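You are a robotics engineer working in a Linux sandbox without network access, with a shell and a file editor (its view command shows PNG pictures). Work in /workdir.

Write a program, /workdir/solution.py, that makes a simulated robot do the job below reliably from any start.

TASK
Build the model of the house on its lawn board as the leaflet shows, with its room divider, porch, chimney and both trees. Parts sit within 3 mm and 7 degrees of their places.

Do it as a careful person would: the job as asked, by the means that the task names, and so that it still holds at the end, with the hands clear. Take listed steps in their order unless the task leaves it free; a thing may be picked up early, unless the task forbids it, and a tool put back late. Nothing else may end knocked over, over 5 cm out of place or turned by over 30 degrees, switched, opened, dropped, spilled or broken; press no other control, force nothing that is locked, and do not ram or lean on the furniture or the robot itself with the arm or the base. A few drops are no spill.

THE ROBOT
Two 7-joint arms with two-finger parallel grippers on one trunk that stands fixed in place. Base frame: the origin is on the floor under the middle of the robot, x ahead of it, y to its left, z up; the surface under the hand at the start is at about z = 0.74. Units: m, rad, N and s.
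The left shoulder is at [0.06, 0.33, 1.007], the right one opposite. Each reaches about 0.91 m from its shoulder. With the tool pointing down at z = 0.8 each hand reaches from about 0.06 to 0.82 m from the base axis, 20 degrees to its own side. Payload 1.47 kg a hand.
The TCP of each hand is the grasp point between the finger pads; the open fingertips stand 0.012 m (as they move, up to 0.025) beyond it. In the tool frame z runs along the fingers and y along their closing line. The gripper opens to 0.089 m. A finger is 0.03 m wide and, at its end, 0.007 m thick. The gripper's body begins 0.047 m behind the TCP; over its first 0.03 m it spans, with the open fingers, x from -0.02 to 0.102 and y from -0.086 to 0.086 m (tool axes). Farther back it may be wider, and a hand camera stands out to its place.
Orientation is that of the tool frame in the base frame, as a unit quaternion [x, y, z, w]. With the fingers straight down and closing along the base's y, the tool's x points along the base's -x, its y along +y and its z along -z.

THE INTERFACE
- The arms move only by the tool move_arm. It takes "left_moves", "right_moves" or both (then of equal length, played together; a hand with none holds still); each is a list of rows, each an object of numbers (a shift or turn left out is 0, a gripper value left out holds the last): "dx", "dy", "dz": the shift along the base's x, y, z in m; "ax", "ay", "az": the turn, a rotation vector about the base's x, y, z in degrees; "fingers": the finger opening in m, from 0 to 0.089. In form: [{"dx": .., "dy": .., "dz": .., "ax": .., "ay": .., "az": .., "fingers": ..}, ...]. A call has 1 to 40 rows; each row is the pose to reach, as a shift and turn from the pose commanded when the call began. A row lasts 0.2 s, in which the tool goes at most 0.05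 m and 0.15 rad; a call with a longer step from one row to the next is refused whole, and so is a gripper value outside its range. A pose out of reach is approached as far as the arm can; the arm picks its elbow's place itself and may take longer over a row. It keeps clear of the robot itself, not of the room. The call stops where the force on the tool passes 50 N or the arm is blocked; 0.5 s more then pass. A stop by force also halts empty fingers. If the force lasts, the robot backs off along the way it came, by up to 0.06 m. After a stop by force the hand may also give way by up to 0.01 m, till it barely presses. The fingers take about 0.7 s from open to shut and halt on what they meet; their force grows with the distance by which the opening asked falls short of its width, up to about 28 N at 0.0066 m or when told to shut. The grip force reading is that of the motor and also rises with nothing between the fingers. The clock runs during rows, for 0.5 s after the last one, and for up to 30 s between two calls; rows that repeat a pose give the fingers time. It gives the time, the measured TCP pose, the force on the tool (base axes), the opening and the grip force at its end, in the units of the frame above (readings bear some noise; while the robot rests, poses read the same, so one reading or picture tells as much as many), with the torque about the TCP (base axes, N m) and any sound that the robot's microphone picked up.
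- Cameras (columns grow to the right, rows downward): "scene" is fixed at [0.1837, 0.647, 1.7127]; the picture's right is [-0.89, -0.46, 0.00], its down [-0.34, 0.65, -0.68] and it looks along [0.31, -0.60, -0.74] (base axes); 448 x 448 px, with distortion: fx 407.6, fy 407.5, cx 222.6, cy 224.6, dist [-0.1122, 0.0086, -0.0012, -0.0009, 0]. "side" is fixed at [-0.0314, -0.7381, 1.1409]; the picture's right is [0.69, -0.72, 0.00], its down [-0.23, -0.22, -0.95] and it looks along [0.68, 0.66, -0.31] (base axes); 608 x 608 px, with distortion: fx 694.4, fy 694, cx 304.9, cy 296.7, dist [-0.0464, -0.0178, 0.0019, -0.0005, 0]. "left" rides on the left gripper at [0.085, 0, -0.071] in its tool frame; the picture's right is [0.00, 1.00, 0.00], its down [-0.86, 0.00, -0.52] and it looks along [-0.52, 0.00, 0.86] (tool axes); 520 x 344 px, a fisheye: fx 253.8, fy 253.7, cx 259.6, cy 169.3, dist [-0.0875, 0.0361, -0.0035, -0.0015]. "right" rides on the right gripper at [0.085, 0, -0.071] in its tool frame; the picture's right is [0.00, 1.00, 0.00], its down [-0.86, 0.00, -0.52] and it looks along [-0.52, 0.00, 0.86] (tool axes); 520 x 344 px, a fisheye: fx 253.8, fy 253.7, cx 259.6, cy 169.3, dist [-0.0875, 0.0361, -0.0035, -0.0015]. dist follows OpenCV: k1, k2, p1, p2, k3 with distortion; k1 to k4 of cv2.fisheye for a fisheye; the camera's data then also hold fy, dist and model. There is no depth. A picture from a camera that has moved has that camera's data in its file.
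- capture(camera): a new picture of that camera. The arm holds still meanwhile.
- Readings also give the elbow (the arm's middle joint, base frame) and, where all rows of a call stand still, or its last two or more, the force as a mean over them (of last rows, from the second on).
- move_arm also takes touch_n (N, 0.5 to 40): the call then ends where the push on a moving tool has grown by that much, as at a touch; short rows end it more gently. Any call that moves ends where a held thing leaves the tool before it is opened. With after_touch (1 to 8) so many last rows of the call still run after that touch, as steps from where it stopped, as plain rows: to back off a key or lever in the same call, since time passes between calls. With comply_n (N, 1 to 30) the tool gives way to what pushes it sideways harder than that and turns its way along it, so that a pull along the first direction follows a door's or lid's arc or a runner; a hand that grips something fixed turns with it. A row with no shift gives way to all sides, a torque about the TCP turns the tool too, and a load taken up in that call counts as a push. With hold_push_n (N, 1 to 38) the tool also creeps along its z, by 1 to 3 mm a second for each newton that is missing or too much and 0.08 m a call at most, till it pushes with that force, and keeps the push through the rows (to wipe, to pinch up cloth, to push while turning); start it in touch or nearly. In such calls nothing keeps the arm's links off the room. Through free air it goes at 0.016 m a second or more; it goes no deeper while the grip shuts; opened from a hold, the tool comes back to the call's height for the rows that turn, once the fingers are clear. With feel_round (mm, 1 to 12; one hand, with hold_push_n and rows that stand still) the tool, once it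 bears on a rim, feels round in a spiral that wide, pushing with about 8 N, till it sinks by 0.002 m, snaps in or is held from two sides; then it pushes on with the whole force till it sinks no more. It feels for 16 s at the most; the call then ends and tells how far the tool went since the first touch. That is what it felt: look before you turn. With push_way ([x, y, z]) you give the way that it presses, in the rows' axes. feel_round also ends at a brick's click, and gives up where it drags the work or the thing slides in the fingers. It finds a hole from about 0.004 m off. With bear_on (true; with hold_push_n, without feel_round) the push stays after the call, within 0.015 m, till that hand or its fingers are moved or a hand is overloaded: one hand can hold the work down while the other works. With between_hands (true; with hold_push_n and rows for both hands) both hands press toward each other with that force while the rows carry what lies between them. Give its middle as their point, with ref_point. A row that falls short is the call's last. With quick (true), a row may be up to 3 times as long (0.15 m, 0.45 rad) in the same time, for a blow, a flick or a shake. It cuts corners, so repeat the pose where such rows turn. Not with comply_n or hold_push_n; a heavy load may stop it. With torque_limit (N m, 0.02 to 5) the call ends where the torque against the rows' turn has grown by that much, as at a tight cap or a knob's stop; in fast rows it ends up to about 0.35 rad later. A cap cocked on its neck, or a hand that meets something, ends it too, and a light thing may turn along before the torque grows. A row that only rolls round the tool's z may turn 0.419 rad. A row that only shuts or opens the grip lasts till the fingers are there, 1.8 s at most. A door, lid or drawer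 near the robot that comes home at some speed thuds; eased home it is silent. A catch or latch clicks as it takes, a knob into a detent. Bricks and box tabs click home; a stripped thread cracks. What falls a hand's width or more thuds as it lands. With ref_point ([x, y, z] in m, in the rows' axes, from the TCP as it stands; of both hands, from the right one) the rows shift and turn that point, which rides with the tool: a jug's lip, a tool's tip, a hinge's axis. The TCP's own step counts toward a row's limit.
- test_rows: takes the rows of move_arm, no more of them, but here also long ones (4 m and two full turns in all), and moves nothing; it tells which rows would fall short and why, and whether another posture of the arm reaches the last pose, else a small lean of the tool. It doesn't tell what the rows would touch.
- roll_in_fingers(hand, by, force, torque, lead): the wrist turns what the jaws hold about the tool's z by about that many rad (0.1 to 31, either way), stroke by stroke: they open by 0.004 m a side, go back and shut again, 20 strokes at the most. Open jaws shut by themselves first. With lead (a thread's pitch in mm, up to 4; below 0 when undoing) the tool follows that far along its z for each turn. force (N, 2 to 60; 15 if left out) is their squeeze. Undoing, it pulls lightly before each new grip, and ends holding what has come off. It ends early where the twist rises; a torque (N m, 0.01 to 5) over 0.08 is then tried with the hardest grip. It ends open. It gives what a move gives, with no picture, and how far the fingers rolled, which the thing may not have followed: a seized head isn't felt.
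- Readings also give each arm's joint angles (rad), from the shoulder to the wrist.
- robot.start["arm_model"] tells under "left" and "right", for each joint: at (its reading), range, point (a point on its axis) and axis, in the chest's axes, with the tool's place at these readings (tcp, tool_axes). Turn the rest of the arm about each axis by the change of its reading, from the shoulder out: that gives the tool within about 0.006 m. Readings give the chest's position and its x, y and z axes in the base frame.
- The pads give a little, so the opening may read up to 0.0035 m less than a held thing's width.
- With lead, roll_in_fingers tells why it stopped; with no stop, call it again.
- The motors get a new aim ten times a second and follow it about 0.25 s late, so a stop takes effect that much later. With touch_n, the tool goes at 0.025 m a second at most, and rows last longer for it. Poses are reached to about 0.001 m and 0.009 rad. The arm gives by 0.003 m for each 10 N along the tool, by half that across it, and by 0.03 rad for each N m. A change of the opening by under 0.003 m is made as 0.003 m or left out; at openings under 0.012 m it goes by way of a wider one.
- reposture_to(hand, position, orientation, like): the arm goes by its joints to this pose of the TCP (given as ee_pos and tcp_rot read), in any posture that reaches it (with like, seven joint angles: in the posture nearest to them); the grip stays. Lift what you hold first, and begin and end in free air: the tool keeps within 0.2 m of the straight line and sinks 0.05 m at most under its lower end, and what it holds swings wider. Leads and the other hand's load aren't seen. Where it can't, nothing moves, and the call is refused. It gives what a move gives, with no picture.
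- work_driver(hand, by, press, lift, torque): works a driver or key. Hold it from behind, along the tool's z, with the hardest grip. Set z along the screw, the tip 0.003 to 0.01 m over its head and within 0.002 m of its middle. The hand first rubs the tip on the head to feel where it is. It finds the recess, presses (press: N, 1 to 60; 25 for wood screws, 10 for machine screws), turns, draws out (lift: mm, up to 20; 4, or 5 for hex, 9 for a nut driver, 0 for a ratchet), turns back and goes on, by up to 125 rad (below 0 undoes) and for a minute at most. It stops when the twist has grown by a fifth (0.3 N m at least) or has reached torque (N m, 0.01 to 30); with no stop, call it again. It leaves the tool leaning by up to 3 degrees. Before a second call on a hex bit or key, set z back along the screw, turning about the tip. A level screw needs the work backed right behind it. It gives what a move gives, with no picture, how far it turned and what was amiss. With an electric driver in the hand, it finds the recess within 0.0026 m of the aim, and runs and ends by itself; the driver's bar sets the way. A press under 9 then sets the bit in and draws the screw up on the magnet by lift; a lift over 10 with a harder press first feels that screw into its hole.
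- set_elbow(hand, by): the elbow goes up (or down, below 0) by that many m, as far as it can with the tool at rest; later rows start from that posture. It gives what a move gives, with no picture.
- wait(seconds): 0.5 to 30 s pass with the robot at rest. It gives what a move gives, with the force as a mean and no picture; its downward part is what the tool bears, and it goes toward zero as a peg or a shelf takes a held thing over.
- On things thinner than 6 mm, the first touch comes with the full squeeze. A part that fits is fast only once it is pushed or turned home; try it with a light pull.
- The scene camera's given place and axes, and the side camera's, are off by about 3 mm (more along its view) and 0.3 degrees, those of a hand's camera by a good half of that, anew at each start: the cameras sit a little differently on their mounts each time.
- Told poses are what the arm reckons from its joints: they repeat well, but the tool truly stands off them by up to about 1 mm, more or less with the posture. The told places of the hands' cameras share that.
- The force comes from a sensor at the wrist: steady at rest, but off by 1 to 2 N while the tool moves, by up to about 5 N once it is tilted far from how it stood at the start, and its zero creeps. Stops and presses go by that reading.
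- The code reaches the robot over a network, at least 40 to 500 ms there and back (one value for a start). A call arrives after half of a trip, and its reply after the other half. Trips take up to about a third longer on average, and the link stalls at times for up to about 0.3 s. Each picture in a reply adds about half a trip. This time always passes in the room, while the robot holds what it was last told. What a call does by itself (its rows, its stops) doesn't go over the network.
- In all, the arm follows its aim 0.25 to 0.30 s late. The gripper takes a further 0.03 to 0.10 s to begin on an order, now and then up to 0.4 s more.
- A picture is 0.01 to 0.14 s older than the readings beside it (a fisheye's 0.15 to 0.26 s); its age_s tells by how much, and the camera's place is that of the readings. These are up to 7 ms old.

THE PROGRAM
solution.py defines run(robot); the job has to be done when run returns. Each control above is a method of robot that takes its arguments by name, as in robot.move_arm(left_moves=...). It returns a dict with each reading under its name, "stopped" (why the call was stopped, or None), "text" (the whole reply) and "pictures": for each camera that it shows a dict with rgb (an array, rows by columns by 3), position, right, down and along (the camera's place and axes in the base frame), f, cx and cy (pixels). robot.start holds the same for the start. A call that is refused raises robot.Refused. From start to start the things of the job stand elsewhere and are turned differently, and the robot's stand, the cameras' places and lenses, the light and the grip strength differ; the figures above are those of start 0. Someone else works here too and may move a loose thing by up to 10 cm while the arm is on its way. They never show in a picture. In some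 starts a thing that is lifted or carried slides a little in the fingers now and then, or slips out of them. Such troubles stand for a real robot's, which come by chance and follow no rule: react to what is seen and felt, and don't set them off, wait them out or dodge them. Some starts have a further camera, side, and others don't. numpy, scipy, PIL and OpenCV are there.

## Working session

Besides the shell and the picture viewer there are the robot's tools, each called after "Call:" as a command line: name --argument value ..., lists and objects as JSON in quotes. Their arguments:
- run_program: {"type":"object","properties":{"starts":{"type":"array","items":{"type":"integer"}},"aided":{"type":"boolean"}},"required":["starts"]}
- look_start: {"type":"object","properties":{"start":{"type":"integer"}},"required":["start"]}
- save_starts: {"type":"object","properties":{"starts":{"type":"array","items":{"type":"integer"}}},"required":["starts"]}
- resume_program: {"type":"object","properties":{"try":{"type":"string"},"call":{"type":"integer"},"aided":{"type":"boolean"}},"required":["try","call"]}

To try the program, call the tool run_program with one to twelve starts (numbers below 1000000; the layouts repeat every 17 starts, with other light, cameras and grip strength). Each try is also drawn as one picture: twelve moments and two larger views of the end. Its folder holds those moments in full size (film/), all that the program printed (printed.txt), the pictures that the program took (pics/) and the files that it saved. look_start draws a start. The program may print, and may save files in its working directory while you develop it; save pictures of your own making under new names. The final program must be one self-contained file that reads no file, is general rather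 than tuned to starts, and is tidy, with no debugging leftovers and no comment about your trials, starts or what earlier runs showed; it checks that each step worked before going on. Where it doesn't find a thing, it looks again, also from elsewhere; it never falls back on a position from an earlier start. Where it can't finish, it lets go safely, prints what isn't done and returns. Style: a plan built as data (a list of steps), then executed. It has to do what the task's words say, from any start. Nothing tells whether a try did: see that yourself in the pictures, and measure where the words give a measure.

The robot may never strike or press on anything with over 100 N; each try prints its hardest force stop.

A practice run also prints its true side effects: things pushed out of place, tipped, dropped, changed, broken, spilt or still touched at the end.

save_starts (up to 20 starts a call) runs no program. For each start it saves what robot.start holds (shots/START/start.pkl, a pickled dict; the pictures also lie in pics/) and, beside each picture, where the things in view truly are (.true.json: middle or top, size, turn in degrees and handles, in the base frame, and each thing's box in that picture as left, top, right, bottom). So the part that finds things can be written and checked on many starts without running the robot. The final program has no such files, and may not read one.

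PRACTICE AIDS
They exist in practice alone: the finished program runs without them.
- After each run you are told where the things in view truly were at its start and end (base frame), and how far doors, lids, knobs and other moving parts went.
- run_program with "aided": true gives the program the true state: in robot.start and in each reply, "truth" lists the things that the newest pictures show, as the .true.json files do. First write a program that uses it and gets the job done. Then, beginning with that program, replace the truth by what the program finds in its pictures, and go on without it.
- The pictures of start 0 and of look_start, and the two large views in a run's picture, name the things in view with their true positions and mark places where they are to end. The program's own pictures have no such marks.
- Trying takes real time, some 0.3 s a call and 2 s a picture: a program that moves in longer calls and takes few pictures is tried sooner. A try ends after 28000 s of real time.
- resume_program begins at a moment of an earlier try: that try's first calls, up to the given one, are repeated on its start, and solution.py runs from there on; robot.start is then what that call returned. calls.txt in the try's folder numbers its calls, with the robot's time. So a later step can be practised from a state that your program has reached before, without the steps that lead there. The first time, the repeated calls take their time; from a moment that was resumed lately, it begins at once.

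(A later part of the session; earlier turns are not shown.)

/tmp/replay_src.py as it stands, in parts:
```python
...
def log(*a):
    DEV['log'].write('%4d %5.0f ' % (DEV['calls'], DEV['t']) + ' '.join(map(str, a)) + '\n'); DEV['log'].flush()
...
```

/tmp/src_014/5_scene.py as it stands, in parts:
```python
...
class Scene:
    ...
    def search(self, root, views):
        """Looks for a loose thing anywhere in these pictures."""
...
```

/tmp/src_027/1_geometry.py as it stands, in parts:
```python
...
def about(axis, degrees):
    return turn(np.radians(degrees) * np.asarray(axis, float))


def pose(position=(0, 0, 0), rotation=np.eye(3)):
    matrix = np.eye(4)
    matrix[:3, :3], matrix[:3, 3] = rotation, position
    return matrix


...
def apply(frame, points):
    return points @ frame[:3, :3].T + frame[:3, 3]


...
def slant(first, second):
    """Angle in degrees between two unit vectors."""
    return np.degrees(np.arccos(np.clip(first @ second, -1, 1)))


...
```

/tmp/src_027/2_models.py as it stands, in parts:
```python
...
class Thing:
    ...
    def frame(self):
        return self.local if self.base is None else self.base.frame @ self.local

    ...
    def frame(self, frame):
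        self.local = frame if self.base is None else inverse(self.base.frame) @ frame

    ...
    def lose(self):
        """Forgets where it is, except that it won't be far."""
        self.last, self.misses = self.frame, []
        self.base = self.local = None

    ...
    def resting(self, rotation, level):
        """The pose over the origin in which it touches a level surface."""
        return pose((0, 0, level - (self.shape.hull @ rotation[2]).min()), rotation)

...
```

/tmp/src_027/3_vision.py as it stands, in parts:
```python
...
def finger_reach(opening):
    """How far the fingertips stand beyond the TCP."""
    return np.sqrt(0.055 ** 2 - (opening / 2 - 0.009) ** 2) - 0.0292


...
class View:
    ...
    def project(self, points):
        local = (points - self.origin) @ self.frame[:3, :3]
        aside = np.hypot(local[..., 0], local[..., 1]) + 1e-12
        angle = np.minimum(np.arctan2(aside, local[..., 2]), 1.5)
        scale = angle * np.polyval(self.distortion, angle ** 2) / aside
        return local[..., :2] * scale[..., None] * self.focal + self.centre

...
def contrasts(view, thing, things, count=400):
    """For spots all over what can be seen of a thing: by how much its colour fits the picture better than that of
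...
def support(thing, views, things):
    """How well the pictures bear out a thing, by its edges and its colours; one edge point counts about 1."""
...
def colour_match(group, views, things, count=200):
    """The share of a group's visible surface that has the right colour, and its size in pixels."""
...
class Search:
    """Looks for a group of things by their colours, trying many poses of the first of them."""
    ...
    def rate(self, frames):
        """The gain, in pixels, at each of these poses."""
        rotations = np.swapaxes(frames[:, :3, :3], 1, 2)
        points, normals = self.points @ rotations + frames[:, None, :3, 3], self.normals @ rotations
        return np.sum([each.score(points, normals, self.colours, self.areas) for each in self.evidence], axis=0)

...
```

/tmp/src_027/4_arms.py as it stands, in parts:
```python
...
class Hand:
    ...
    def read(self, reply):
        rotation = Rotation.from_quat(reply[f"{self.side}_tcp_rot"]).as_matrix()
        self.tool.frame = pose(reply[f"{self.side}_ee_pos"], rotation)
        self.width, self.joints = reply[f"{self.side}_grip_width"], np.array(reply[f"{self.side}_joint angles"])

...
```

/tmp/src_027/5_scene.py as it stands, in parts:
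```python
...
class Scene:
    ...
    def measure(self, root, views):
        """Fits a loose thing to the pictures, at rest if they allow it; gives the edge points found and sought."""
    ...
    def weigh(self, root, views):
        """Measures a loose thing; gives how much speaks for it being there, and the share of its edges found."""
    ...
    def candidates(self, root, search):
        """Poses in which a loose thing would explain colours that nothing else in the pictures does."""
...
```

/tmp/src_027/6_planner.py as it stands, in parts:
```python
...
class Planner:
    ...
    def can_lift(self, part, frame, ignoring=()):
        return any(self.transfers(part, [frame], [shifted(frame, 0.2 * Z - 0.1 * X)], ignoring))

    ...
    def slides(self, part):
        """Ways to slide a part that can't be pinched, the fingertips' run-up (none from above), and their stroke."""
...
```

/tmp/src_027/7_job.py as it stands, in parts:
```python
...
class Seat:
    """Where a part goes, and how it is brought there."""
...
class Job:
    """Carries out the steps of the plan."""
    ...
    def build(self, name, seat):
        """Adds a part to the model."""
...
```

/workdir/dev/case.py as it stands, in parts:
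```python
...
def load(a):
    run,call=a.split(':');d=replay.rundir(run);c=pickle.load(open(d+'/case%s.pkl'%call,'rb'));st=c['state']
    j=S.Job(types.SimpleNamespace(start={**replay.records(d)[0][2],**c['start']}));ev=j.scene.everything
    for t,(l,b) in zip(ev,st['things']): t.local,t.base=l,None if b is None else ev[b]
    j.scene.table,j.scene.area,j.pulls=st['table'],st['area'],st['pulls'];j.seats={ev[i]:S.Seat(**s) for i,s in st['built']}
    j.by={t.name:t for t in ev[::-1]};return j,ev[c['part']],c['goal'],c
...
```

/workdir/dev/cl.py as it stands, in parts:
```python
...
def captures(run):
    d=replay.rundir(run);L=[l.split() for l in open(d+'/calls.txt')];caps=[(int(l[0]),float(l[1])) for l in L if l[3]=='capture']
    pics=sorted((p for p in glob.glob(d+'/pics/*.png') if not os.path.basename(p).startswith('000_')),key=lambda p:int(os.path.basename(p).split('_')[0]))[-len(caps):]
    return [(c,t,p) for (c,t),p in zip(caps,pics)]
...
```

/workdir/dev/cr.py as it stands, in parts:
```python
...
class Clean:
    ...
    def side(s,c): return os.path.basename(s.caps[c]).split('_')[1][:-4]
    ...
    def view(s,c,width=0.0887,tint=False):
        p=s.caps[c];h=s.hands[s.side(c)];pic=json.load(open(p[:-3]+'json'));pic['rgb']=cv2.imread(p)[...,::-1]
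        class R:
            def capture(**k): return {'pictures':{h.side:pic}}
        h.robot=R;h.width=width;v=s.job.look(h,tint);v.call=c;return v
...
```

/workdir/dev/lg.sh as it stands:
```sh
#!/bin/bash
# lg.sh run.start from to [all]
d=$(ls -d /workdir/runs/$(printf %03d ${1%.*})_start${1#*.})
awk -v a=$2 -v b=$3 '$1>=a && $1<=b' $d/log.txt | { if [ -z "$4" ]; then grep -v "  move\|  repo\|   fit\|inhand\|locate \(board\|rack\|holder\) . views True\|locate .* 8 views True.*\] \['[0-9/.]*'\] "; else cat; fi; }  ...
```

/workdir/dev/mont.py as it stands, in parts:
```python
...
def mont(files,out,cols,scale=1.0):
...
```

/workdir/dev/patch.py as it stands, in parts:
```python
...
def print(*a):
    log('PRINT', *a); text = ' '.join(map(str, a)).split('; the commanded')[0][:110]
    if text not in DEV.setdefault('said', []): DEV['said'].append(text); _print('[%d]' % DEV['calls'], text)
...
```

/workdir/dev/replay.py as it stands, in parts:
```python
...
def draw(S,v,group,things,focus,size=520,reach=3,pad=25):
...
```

```bash
cd /workdir/dev; cp /tmp/solution_027.py ../solution.py; W=230 ./lg.sh 28.151 0 2000 all | grep -v "fit \|repo\|confirm" | head -90
```

```text
 563 1184 STEP 10 build column real 1 cpu 2
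 564 1184 move r by [0. 0. 23.8] err [0. 0. -23.8 0. 0. 0. ] F [0.6, 0.8, 0.1] w12.0 
 564 1184 PRINT dev time cap
 564 1184 END real 1 cpu 2
```

```bash
cd /workdir/dev; python3 - <<'EOF'
import cv2
im=cv2.imread('/workdir/runs/028_start151/film.png');print(im.shape);cv2.imwrite('/workdir/view/a.png',im[-400:])
EOF
ls ../runs/028_start151/pics
```

```text
(1000, 1280, 3)
617_right.json
617_right.png
```

View /workdir/view/a.png

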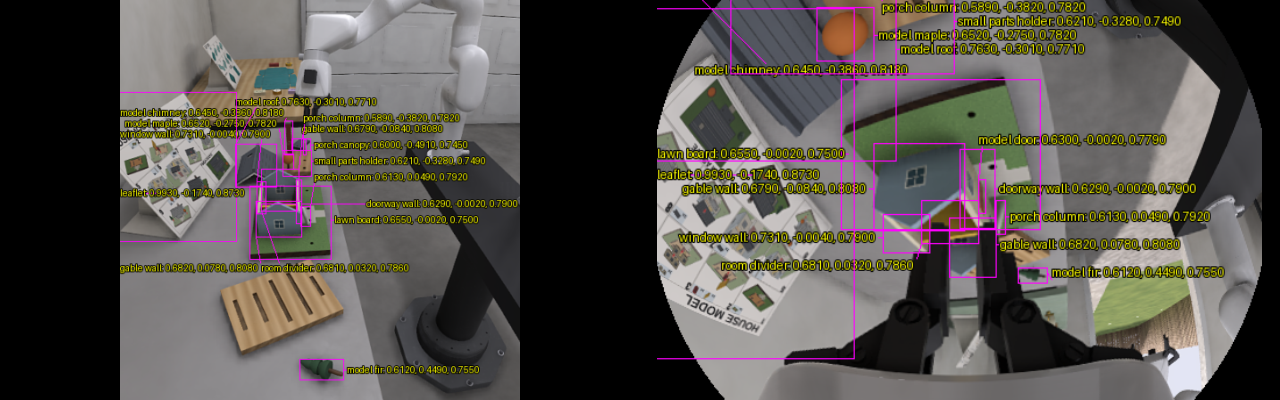

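```bash
cd /workdir/dev; python3 - <<'EOF'
import glob,re
for f in sorted(glob.glob('/workdir/runs/0*/log.txt')):
    L=open(f).read().split('\n');tag=f.split('/')[-2]
    for k,l in enumerate(L):
        if 'TAKE column' in l:
            for m in L[k+1:k+40]:
                if 'TAKE' in m or 'PRINT' in m: break
                if re.search(r'grip . 0 ',m):
                    mv=[x for x in L[k+1:k+40] if ' move ' in x];w=re.findall(r' w([\d.]+)',' '.join(mv[:4]))
                    if any(70<float(x)<85 for x in w): print(tag,l[:4],l[11:100],m[11:35])
                    break
        if 'SLIDE column' in l: print(tag,l)
EOF
cat > x.py <<'EOF'
import pickle,numpy as np,build,itertools,types
S=build.load(7);np.set_printoptions(precision=3,suppress=True)
def scene():
    st=pickle.load(open('/tmp/st151.pkl','rb'));j=S.Job(types.SimpleNamespace(start=pickle.load(open('/workdir/shots/0/start.pkl','rb'))));ev=j.scene.everything
    for t,(l,b) in zip(ev,st['things']): t.local,t.base=l,None if b is None else ev[b]
    j.scene.table,j.scene.area,j.scene.bounds=st['table'],st['area'],st['bounds'];j.seats={ev[i]:S.Seat(**s) for i,s in st['built']}
    return j,ev[st['built'][-1][0]]
if __name__=='__main__':
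    j,part=scene();b=j.board;print(j.scene.table,b.frame[:3,3])
    for x,flip in ((0.621,1),(0.621,-1),(0.604,-1)):
        part.base=None;R=S.about(S.Z,-1)@S.about(S.X,90*flip);part.local=S.pose(np.array([x,0.057,b.frame[2,3]+.005])-R@part.shape.middle,R)
        print(x,'axis',part.frame[:3,2],'lift',j.planner.can_lift(part,part.frame))
        for way,run,(h,tool,arr) in itertools.islice(j.planner.slides(part),5):
            print('  ',way,run,h.side,'tip',S.apply(tool,S.finger_reach(0)*S.Z),'z',tool[:3,2],'y',tool[:3,1])
EOF
export OMP_NUM_THREADS=1 OPENBLAS_NUM_THREADS=1; time python3 x.py; grep -n '"column"' ../src/2_models.py; grep -n "def .*lathe\|def rod\|def round" -A12 ../src/1_geometry.py | head -30
```

```text
018_start2  896  1500 SLIDE column
018_start2  906  1548 SLIDE column
018_start2  917  1596 SLIDE column
018_start2  928  1644 SLIDE column
018_start2  934  1688 SLIDE column
018_start2  945  1739 SLIDE column
018_start2  956  1791 SLIDE column
018_start2  956  1791 SLIDE column
018_start2  956  1791 SLIDE column
018_start2  956  1791 SLIDE column
018_start2  956  1791 SLIDE column
018_start2  956  1791 SLIDE column
018_start2  956  1791 SLIDE column
018_start2  956  1791 SLIDE column
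018_start2  956  1791 SLIDE column
018_start2  956  1791 SLIDE column
018_start2  956  1791 SLIDE column
018_start2  956  1791 SLIDE column
018_start2  956  1791 SLIDE column
018_start2  956  1791 SLIDE column
018_start2  956  1791 SLIDE column
018_start2  956  1791 SLIDE column
018_start2  956  1791 SLIDE column
018_start2  956  1791 SLIDE column
018_start2  956  1791 SLIDE column
018_start2  956  1791 SLIDE column
018_start2  956  1791 SLIDE column
018_start2  956  1791 SLIDE column
018_start2  956  1791 SLIDE column
018_start2  956  1791 SLIDE column
018_start2  956  1791 SLIDE column
018_start2  956  1791 SLIDE column
018_start2  956  1791 SLIDE column
018_start2  956  1791 SLIDE column
018_start2  956  1791 SLIDE column
018_start2  956  1791 SLIDE column
018_start2  956  1791 SLIDE column
018_start2  956  1791 SLIDE column
018_start2  956  1791 SLIDE column
018_start2  956  1791 SLIDE column
018_start2  956  1791 SLIDE column
018_start2  956  1791 SLIDE column
018_start2  956  1791 SLIDE column
018_start2  956  1791 SLIDE column
018_start2  956  1791 SLIDE column
018_start2  956  1791 SLIDE column
018_start2  956  1791 SLIDE column
018_start2  956  1791 SLIDE column
018_start2  956  1791 SLIDE column
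018_start2  965  1839 SLIDE column
018_start2  965  1839 SLIDE column
018_start2  965  1839 SLIDE column
018_start2  965  1839 SLIDE column
018_start2  965  1839 SLIDE column
018_start2  965  1839 SLIDE column
018_start2  965  1839 SLIDE column
018_start2  965  1839 SLIDE column
018_start2  965  1839 SLIDE column
018_start2  965  1839 SLIDE column
018_start2  965  1839 SLIDE column
018_start2  965  1839 SLIDE column
018_start2  965  1839 SLIDE column
018_start2  965  1839 SLIDE column
018_start2  965  1839 SLIDE column
018_start2  965  1839 SLIDE column
018_start2  965  1839 SLIDE column
018_start2  965  1839 SLIDE column
018_start2  965  1839 SLIDE column
018_start2  965  1839 SLIDE column
018_start2  972  1879 SLIDE column
018_start2  972  1879 SLIDE column
018_start2  972  1879 SLIDE column
018_start2  972  1879 SLIDE column
018_start2  972  1879 SLIDE column
018_start2  972  1879 SLIDE column
018_start2  972  1879 SLIDE column
018_start2  972  1879 SLIDE column
018_start2  972  1879 SLIDE column
018_start2  972  1879 SLIDE column
018_start3  328   527 SLIDE column
018_start3  328   527 SLIDE column
018_start3  328   527 SLIDE column
018_start3  328   527 SLIDE column
018_start3  328   527 SLIDE column
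018_start3  328   527 SLIDE column
018_start3  328   527 SLIDE column
018_start3  328   527 SLIDE column
018_start3  328   527 SLIDE column
018_start3 1147  1777 SLIDE column
018_start3 1149  1803 SLIDE column
018_start3 1151  1822 SLIDE column
018_start3 1153  1842 SLIDE column
018_start3 1153  1842 SLIDE column
018_start3 1153  1842 SLIDE column
018_start3 1153  1842 SLIDE column
018_start3 1153  1842 SLIDE column
018_start3 1153  1842 SLIDE column
018_start3 1153  1842 SLIDE column
019_start112  299   598 SLIDE column
019_start112  349   726 SLIDE column
019_start112  354   757 SLIDE column
019_start112  403   883 SLIDE column
020_start117  466   765 SLIDE column
020_start122  378   636 SLIDE column
020_start122  392   677 SLIDE column
020_start122  406   714 SLIDE column
020_start122  442   801 SLIDE column
0.7393316646882198 [ 0.656 -0.003  0.762]
0.621 axis [-0.017 -1.     0.   ] lift False
0.621 axis [0.017 1.    0.   ] lift False
0.604 axis [0.017 1.    0.   ] lift True
   [-0.05   0.001  0.   ] 0 left tip [0.604 0.056 0.773] z [-0.001 -0.002 -1.   ] y [ 0.014  1.    -0.002]
   [-0.05   0.001  0.   ] 0 right tip [0.616 0.055 0.777] z [ 0.499 -0.009 -0.866] y [ 0.866 -0.011  0.5  ]
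   [-0.05   0.001  0.   ] 0 left tip [0.599 0.056 0.773] z [-0.001 -0.002 -1.   ] y [ 0.014  1.    -0.002]
   [-0.05   0.001  0.   ] 0 left tip [0.604 0.061 0.773] z [-0.001 -0.002 -1.   ] y [ 0.014  1.    -0.002]
   [-0.05   0.001  0.   ] 0 left tip [0.604 0.051 0.773] z [-0.001 -0.002 -1.   ] y [ 0.014  1.    -0.002]
110:        "column": Shape([post(5, 56, "white"), lathe([(2.6, 55), (2.6, 61.5), (1.8, 64)], "white", sides=12)],
122:ROUND = ("column", "maple", "fir")
126:LYING = {"gable": [(X, 90), (Y, 90), (Y, 147)], "column": [(Y, 90)], "chimney": [(Y, 89)],
139:    "holder": [("door", socket(-56, -28)), ("column", socket(0, -28)), ("column", socket(56, -28)),
127:def lathe(profile, colour, middle=(0, 0), sides=20):
128-    """A round body from pairs of radius and height."""
129-    angles = np.arange(sides) * 2 * np.pi / sides
130-    return Solid([(middle[0] + r * np.cos(a), middle[1] + r * np.sin(a), z)
131-                  for r, z in profile for a in angles], colour)
132-
133-
134-class Shape:
135-    """A union of solids, with points along its edges and on its surface."""
136-
137-    def __init__(self, solids, spacing=3 * MM):
138-        self.planes = np.vstack([solid.planes for solid in solids])
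139-        counts = [len(solid.planes) for solid in solids]
real	4m39.821s
user	4m34.444s
sys	0m0.465s
```

```bash
cd /workdir/dev; cat > c151.py <<'EOF'
from cr import *
from mont import mont
import types,sys
np.set_printoptions(precision=3,suppress=True)
c=Clean.__new__(Clean);c.caps={k:p for k,t,p in cl.captures('27.151')}
st=pickle.load(open('/tmp/st151.pkl','rb'));j=c.job=S.Job(types.SimpleNamespace(start=pickle.load(open('/workdir/shots/0/start.pkl','rb'))));sc=c.sc=j.scene;ev=sc.everything
for t,(l,b) in zip(ev,st['things']): t.local,t.base=l,None if b is None else ev[b]
sc.table,sc.area,sc.bounds=st['table'],st['area'],st['bounds'];j.seats={ev[i]:S.Seat(**s) for i,s in st['built']}
for h,v in zip(j.hands,st['hands']): h.mount,h.correction,h.grey=v
c.hands={h.side:h for h in j.hands};part=ev[st['built'][-1][0]];b=j.board
def survey(lo,hi,width=.0887):
    out=[]
    for k in [k for k in sorted(c.caps) if lo<=k<=hi]:
        for h in j.hands:
            if h.side!=c.side(k): h.tool.frame=j.resting(h)
        out.append(c.view(k,width))
    return out
def lying(x,y,deg):
    R=S.about(S.Z,deg)@S.about(S.X,90);return S.pose(np.array([x,y,b.frame[2,3]+.005])-R@part.shape.middle,R)
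def contrast(vs):
    g=[S.contrasts(v,part,sc.known) for v in vs];return sum(a@s for a,s in g)/max(sum(s.sum() for a,s in g),1e-9)
EOF
cat > x.py <<'EOF'
from c151 import *
part.lose();ims=[]
for tag,vs in (('s2',survey(440,481)),('s3',survey(496,542)),('552',survey(552,552,0)),('566',survey(566,566,0)),('s4',survey(570,592)),('602',survey(602,602,0))):
    print(tag,len(vs))
    for name,f in (('true',lying(.619,.057,-1)),('trueflip',lying(.619,.057,179)),('ph1',lying(.579,-.016,-124)),('ph2',lying(.585,-.011,67))):
        part.frame=f;n=sc.measure(part,vs);w=sc.weigh(part,vs);print('  ',name,n,'%.0f %.2f'%w,'cm %.2f con %.2f'%(S.colour_match([part],vs,sc.known)[0],contrast(vs)),part.middle,'sup %.0f'%S.support(part,vs,sc.known))
        if name=='true':
            v=min(vs,key=lambda v:np.linalg.norm(part.middle-v.origin)*(1+np.linalg.norm(v.project(part.middle)-v.centre)/200));ims.append(replay.draw(S,v,[part],sc.known,part,300,pad=22))
mont(ims,'/workdir/view/a.png',6)
EOF
export OMP_NUM_THREADS=1 OPENBLAS_NUM_THREADS=1; time python3 x.py; sed -n 85,135p ../src/2_models.py
```

```text
s2 16
   true [276 356] 75 0.77 cm 0.61 con 0.50 [0.618 0.061 0.766] sup 679
   trueflip [279 388] 62 0.72 cm 0.61 con 0.48 [0.617 0.062 0.767] sup 628
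   ph1 [107 179] 21 0.62 cm 0.84 con 0.04 [ 0.578 -0.015  0.767] sup 71
   ph2 [ 98 149] 23 0.64 cm 0.94 con 0.02 [ 0.585 -0.015  0.767] sup 50
s3 16
   true [265 360] 64 0.74 cm 0.63 con 0.52 [0.619 0.061 0.766] sup 705
   trueflip [293 390] 74 0.75 cm 0.61 con 0.51 [0.618 0.062 0.767] sup 663
   ph1 [108 172] 22 0.64 cm 0.85 con 0.03 [ 0.578 -0.014  0.767] sup 72
   ph2 [ 95 149] 20 0.61 cm 0.87 con 0.02 [ 0.584 -0.017  0.767] sup 54
552 1
   true [75 76] 47 0.99 cm 0.68 con 0.57 [0.615 0.059 0.767] sup 96
   trueflip [71 88] 23 0.80 cm 0.68 con 0.58 [0.615 0.06  0.766] sup 81
   ph1 [17 32] 0 0.00 cm 0.83 con -0.06 [ 0.579 -0.017  0.767] sup -7
   ph2 [12 19] 1 0.50 cm 0.96 con 0.01 [ 0.585 -0.014  0.767] sup 7
566 1
   true [67 69] 33 0.93 cm 0.64 con 0.54 [0.616 0.06  0.766] sup 76
   trueflip [67 76] 29 0.87 cm 0.69 con 0.60 [0.616 0.059 0.767] sup 66
   ph1 [ 9 26] 1 0.53 cm 0.81 con 0.14 [ 0.579 -0.019  0.767] sup 5
   ph2 [12 15] 5 0.74 cm 0.96 con 0.13 [ 0.583 -0.013  0.767] sup 11
s4 8
   true [179 195] 88 0.92 cm 0.64 con 0.52 [0.618 0.061 0.766] sup 422
   trueflip [190 223] 41 0.78 cm 0.51 con 0.47 [0.618 0.069 0.767] sup 340
   ph1 [45 66] 12 0.70 cm 0.86 con 0.03 [ 0.579 -0.016  0.767] sup 32
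   ph2 [40 59] 5 0.53 cm 0.91 con 0.01 [ 0.586 -0.018  0.767] sup 25
602 1
   true [68 72] 37 0.95 cm 0.66 con 0.64 [0.616 0.059 0.767] sup 85
   trueflip [64 79] 23 0.81 cm 0.68 con 0.61 [0.616 0.061 0.767] sup 70
   ph1 [12 17] 0 0.00 cm 0.79 con 0.14 [ 0.579 -0.018  0.767] sup 4
   ph2 [16 25] 4 0.67 cm 0.96 con 0.16 [ 0.583 -0.014  0.767] sup 9
    return Shape(solids, spacing=4 * MM)


def make_shapes():
    ball = [(19 * np.sin(a), 45 - 19 * np.cos(a)) for a in np.linspace(0.15, np.pi - 0.15, 10)]
    tiers = [[(17, 26.3), (17, 34.3), (8.5, 46)], [(13.5, 44.5), (13.5, 51.5), (7, 66)],
             [(9, 64), (9, 69.5), (2.5, 85)]]
    return {
        "board": board_shape(),
        "rack": Shape([box((-82, 82), (-110, 110), (-STAND_HEIGHT, 0), "wood"),
                       slot((0, -88), 60), slot((-43, -44), 40), slot((43, -44), 40),
                       slot((0, 0), 120), slot((0, 44), 80), slot((0, 88), 80)], spacing=5 * MM),
        "holder": Shape([box((-80, 80), (-50, 50), (-STAND_HEIGHT, 0), "wood"),
                         slot((-56, -28), 16), bore((0, -28), 5.2), bore((56, -28), 5.2),
                         bore((-56, 28), 4.1), bore((0, 28), 4.1), slot((56, 28), 18, 18)], spacing=4 * MM),
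        "divider": Shape([box((-46.5, 46.5), (-4, 4), (FOOT, 68), "yellow"), tab(0, 60)]),
        "door": Shape([box((-12, 12), (-4, 4), (FOOT, 52), "red"), tab(0, 16)], spacing=2 * MM),
        "doorway wall": Shape([box((-76.5, -13), (-4, 4), (FOOT, 75), "cream"),
                               box((13, 76.5), (-4, 4), (FOOT, 75), "cream"),
                               box((-20, 20), (-4, 4), (54, 75), "cream"),
                               tab(-43, 40), tab(43, 40), window(-52), window(52)]),
        "window wall": Shape([box((-76.5, 76.5), (-4, 4), (FOOT, 75), "cream"), tab(0, 120),
                              window(-50), window(0), window(50)]),
        "gable": Shape([plate([(-55, FOOT), (55, FOOT), (55, 75), (0, 111), (-55, 75)], (-4, 4), "blue"),
                        tab(0, 80), window(0)]),
        "column": Shape([post(5, 56, "white"), lathe([(2.6, 55), (2.6, 61.5), (1.8, 64)], "white", sides=12)],
                        spacing=2 * MM),
        "canopy": Shape([box((-23, 23), (-40, 40), (0, 10), "slate")]
                        + [lathe([(2.9, -0.06), (2.9, 10.06)], "hole", (0, y), 12) for y in (-28, 28)]),
        "roof": roof_shape(),
        "chimney": Shape([tab(0, 17.7, 17.7, "brick", 132), box((-11, 11), (-11, 11), (130.5, 136), "stone")]),
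        "maple": Shape([post(4, 28, "bark"), lathe(ball, "orange", sides=24)], spacing=2 * MM),
        "fir": Shape([post(4, 28, "bark")] + [lathe(tier, "needles") for tier in tiers], spacing=2 * MM),
    }


SHAPES = make_shapes()
ROUND = ("column", "maple", "fir")
TURNS_ALIKE = {"roof": 1, "chimney": 4, **dict.fromkeys(ROUND, 24)}

# The ways in which a part can lie on a level surface: turns away from upright.
LYING = {"gable": [(X, 90), (Y, 90), (Y, 147)], "column": [(Y, 90)], "chimney": [(Y, 89)],
         "canopy": [(Y, 90), (X, 90)], "fir": [(Y, 101), (Y, 64)], "maple": [(Y, 70)],
         "roof": [(X, 145), (X, -145), (X, 180)]}


def socket(x, y, degrees=0, z=-FOOT):
    """The pose of a part on a board or stand, from millimetres."""
    return pose(np.array([x, y, z]) * MM, about(Z, degrees))


real	0m12.079s
user	0m11.560s
sys	0m0.195s
```

View /workdir/view/a.png

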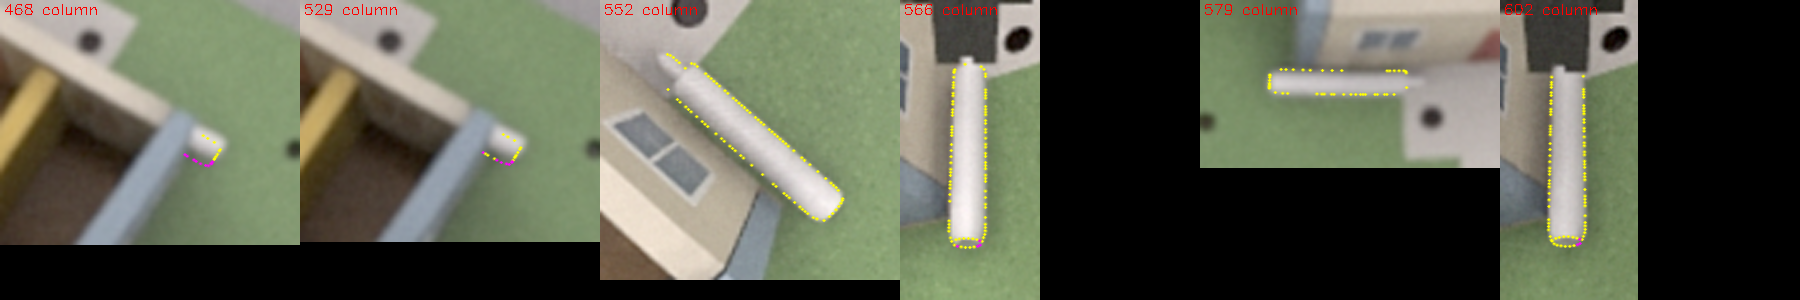

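```bash
cd /workdir/dev; cat > x.py <<'EOF'
from c151 import *
part.lose();part.last=lying(.604,.057,179);part.misses=[part.last[:3,3]+part.last[:3,:3]@part.shape.middle]
for tag,vs in (('s2',survey(440,481)),('s2a',survey(440,462)),('s4',survey(570,592))):
    part.frame=np.eye(4);s=S.Search([part],vs,sc.known,sc.bounds);T=np.array([lying(.617,.06,-1),lying(.617,.06,179),lying(.579,-.016,-124),lying(.585,-.011,67)])
    print(tag,len(vs),s.rate(T))
    for k in range(2):
        C=np.array(sc.candidates(part,s));print([(int(r),*(S.apply(f,part.shape.middle)*1e3).astype(int).tolist(),int(S.slant(f[:3,2],S.Z))) for r,f in zip(s.rate(C),C)])
EOF
export OMP_NUM_THREADS=1 OPENBLAS_NUM_THREADS=1; time python3 x.py; sed -n 1,60p ../src/2_models.py; sed -n '/def maps/,/^def find_edges/p' ../src/3_vision.py
```

```text
s2 16 [220.061 258.077 237.437 641.846]
[(684, 586, 3, 764, 89), (685, 582, -6, 764, 89), (671, 584, -7, 764, 89), (441, 874, -343, 791, 0), (705, 588, 1, 761, 87), (691, 583, -6, 763, 92), (742, 588, 1, 759, 89), (720, 587, 3, 760, 90), (661, 584, -6, 761, 93), (279, 581, 0, 771, 0), (103, 857, -124, 790, 0), (85, 878, -118, 771, 0), (129, 870, -101, 790, 0), (66, 870, -158, 771, 0), (-1711, 604, 57, 766, 89)]
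[(681, 586, 1, 764, 89), (663, 586, -5, 764, 89), (633, 584, -4, 764, 89), (617, 584, -1, 764, 89), (442, 874, -346, 791, 0), (374, 870, -339, 771, 0), (721, 587, 2, 762, 87), (683, 586, -5, 761, 90), (760, 588, -9, 763, 83), (746, 586, 3, 760, 93), (711, 586, 1, 760, 84), (292, 580, -1, 771, 0), (157, 868, -101, 790, 0), (119, 860, -118, 790, 0), (46, 868, -158, 771, 0), (63, 878, -119, 771, 0), (-1711, 604, 57, 766, 89)]
s2a 8 [115.925 151.076 141.59  320.109]
[(328, 591, 3, 764, 89), (316, 582, -7, 764, 89), (310, 582, 0, 764, 89), (297, 585, -5, 764, 89), (66, 643, 67, 754, 89), (179, 871, -338, 791, 0), (373, 592, 2, 758, 84), (350, 587, 0, 758, 92), (334, 583, -7, 766, 80), (334, 582, -7, 764, 89), (320, 589, -1, 763, 77), (130, 586, 7, 771, 0), (44, 562, -3, 771, 0), (110, 844, -203, 790, 0), (162, 878, -201, 771, 0), (50, 841, -336, 771, 0), (-914, 604, 57, 766, 89)]
[(331, 590, 2, 764, 89), (315, 582, -8, 764, 89), (309, 588, 0, 764, 89), (295, 586, -5, 764, 89), (292, 585, -9, 764, 89), (181, 620, 56, 764, 89), (346, 591, 3, 762, 83), (328, 588, 1, 761, 88), (351, 587, 1, 761, 93), (348, 587, -9, 762, 93), (341, 582, -5, 763, 84), (148, 566, -3, 771, 0), (135, 585, 3, 771, 0), (127, 870, -198, 771, 0), (73, 840, -200, 790, 0), (103, 844, -335, 790, 0), (-914, 604, 57, 766, 89)]
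s4 8 [150.797 146.595 166.558 333.819]
[(407, 590, 1, 764, 89), (337, 583, -7, 764, 89), (324, 583, 0, 764, 89), (191, 620, 58, 764, 89), (57, 643, 58, 754, 89), (408, 591, 1, 764, 89), (358, 585, 0, 759, 93), (420, 591, 0, 762, 88), (402, 591, 1, 760, 88), (359, 585, 1, 760, 96), (170, 568, -4, 771, 0), (100, 587, 7, 771, 0), (79, 835, -332, 790, 0), (60, 846, -340, 771, 0), (5, 843, -235, 790, 0), (-960, 604, 57, 766, 89)]
[(401, 591, -2, 764, 89), (336, 583, -6, 764, 89), (325, 582, 0, 764, 89), (297, 584, -5, 764, 89), (294, 587, -5, 764, 89), (68, 640, 61, 754, 89), (402, 591, -1, 763, 90), (352, 586, 0, 760, 85), (399, 591, 3, 761, 96), (363, 585, -1, 759, 86), (367, 588, -11, 760, 88), (165, 567, -4, 771, 0), (75, 587, 10, 771, 0), (43, 838, -333, 771, 0), (98, 856, -334, 771, 0), (57, 834, -333, 790, 0), (-960, 604, 57, 766, 89)]


# ---------------------------------------------------------------------------- the kit

# Mean and spread of log(red / green), log(blue / green) and log brightness, against the table.
COLOURS = {
    "table": (0.0, 0.0, -0.1, 0.018, 0.018, 0.17),
    "lawn": (-0.26, -0.5, -0.45, 0.03, 0.05, 0.18),
    "soil": (0.2, -0.2, -1.35, 0.06, 0.09, 0.2),
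    "floor": (0.23, -0.4, -0.2, 0.025, 0.04, 0.2),
    "white": (0.01, -0.045, 0.0, 0.018, 0.028, 0.28),
    "hole": (0.15, -0.28, -1.3, 0.15, 0.2, 0.45),
    "wood": (0.2, -0.32, -0.3, 0.03, 0.045, 0.28),
    "yellow": (0.22, -0.96, -0.45, 0.04, 0.13, 0.28),
    "cream": (0.06, -0.15, -0.25, 0.027, 0.04, 0.33),
    "blue": (-0.13, 0.09, -0.45, 0.027, 0.03, 0.3),
    "pane": (-0.05, 0.04, -0.8, 0.06, 0.07, 0.33),
    "red": (0.8, -0.15, -0.8, 0.13, 0.1, 0.3),
    "brick": (0.47, -0.14, -0.7, 0.08, 0.045, 0.25),
    "stone": (0.0, -0.03, -0.2, 0.018, 0.022, 0.25),
    "slate": (-0.05, 0.08, -0.65, 0.02, 0.027, 0.22),
    "orange": (0.5, -0.63, -0.5, 0.05, 0.07, 0.28),
    "bark": (0.22, -0.25, -0.85, 0.07, 0.08, 0.28),
    "needles": (-0.33, -0.24, -0.9, 0.05, 0.05, 0.25),
    "black": (0.01, -0.03, -1.4, 0.04, 0.06, 0.25),
}
COLOUR_NAMES = list(COLOURS)

FOOT = 8            # how deep a foot goes into its slot
BOARD_HEIGHT = 20
STAND_HEIGHT = 18
PITCH = 36 / 55     # slope of the roof
RIDGE = 48.5        # height of the roof's underside, at the ridge, over its lowest edge


def patch(xs, ys, colour, layer=1):
    """A coloured rectangle on a level face."""
    return box(xs, ys, (-1, 0.02 * layer), colour)


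def bore(middle, radius):
    return lathe([(radius, -1), (radius, 0.06)], "hole", middle, sides=12)


def slot(middle, length, width=8):
    (x, y), a, b = middle, length / 2 + 0.1, width / 2 + 0.1
    return patch((x - a, x + a), (y - b, y + b), "hole", layer=3)


def tab(middle, length, width=8, colour="wood", height=FOOT + 1):
    rings = [(-1, 0), (0, 3), (0, height)]
    return Solid([(middle + i * (length / 2 + less), j * (width / 2 + less), z)
                  for less, z in rings for i in (-1, 1) for j in (-1, 1)], colour)


def window(x):
    return box((x - 10.8, x + 10.8), (-4.1, 4.1), (34.3, 58), "pane")


def post(radius, height, colour):
    def maps(self):
        """Rays of a coarse grid of pixels, which are in the picture, their likeness to each colour, and which gleam."""
        if self._maps is None:
            small = cv2.resize(self.image, None, fx=1 / COARSE, fy=1 / COARSE, interpolation=cv2.INTER_AREA)
            cells = np.stack(np.meshgrid(*map(np.arange, small.shape[1::-1])), axis=-1)
            pixels = (cells + 0.5) * COARSE - 0.5
            likeness = self.likeness(small[:, :, None], np.arange(len(COLOURS)))
            brightness = self.tints(small)[..., 2].astype(np.float32)
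            gleam = np.minimum(brightness, cv2.morphologyEx(brightness, cv2.MORPH_TOPHAT, np.ones((10, 10)))) > 0.12
            self._maps = self.rays(pixels), self.shows(pixels), likeness.astype(np.float32), gleam
        return self._maps


def find_edges(view, thing, things, reach, shade=0):
real	0m29.397s
user	0m26.990s
sys	0m2.003s
```

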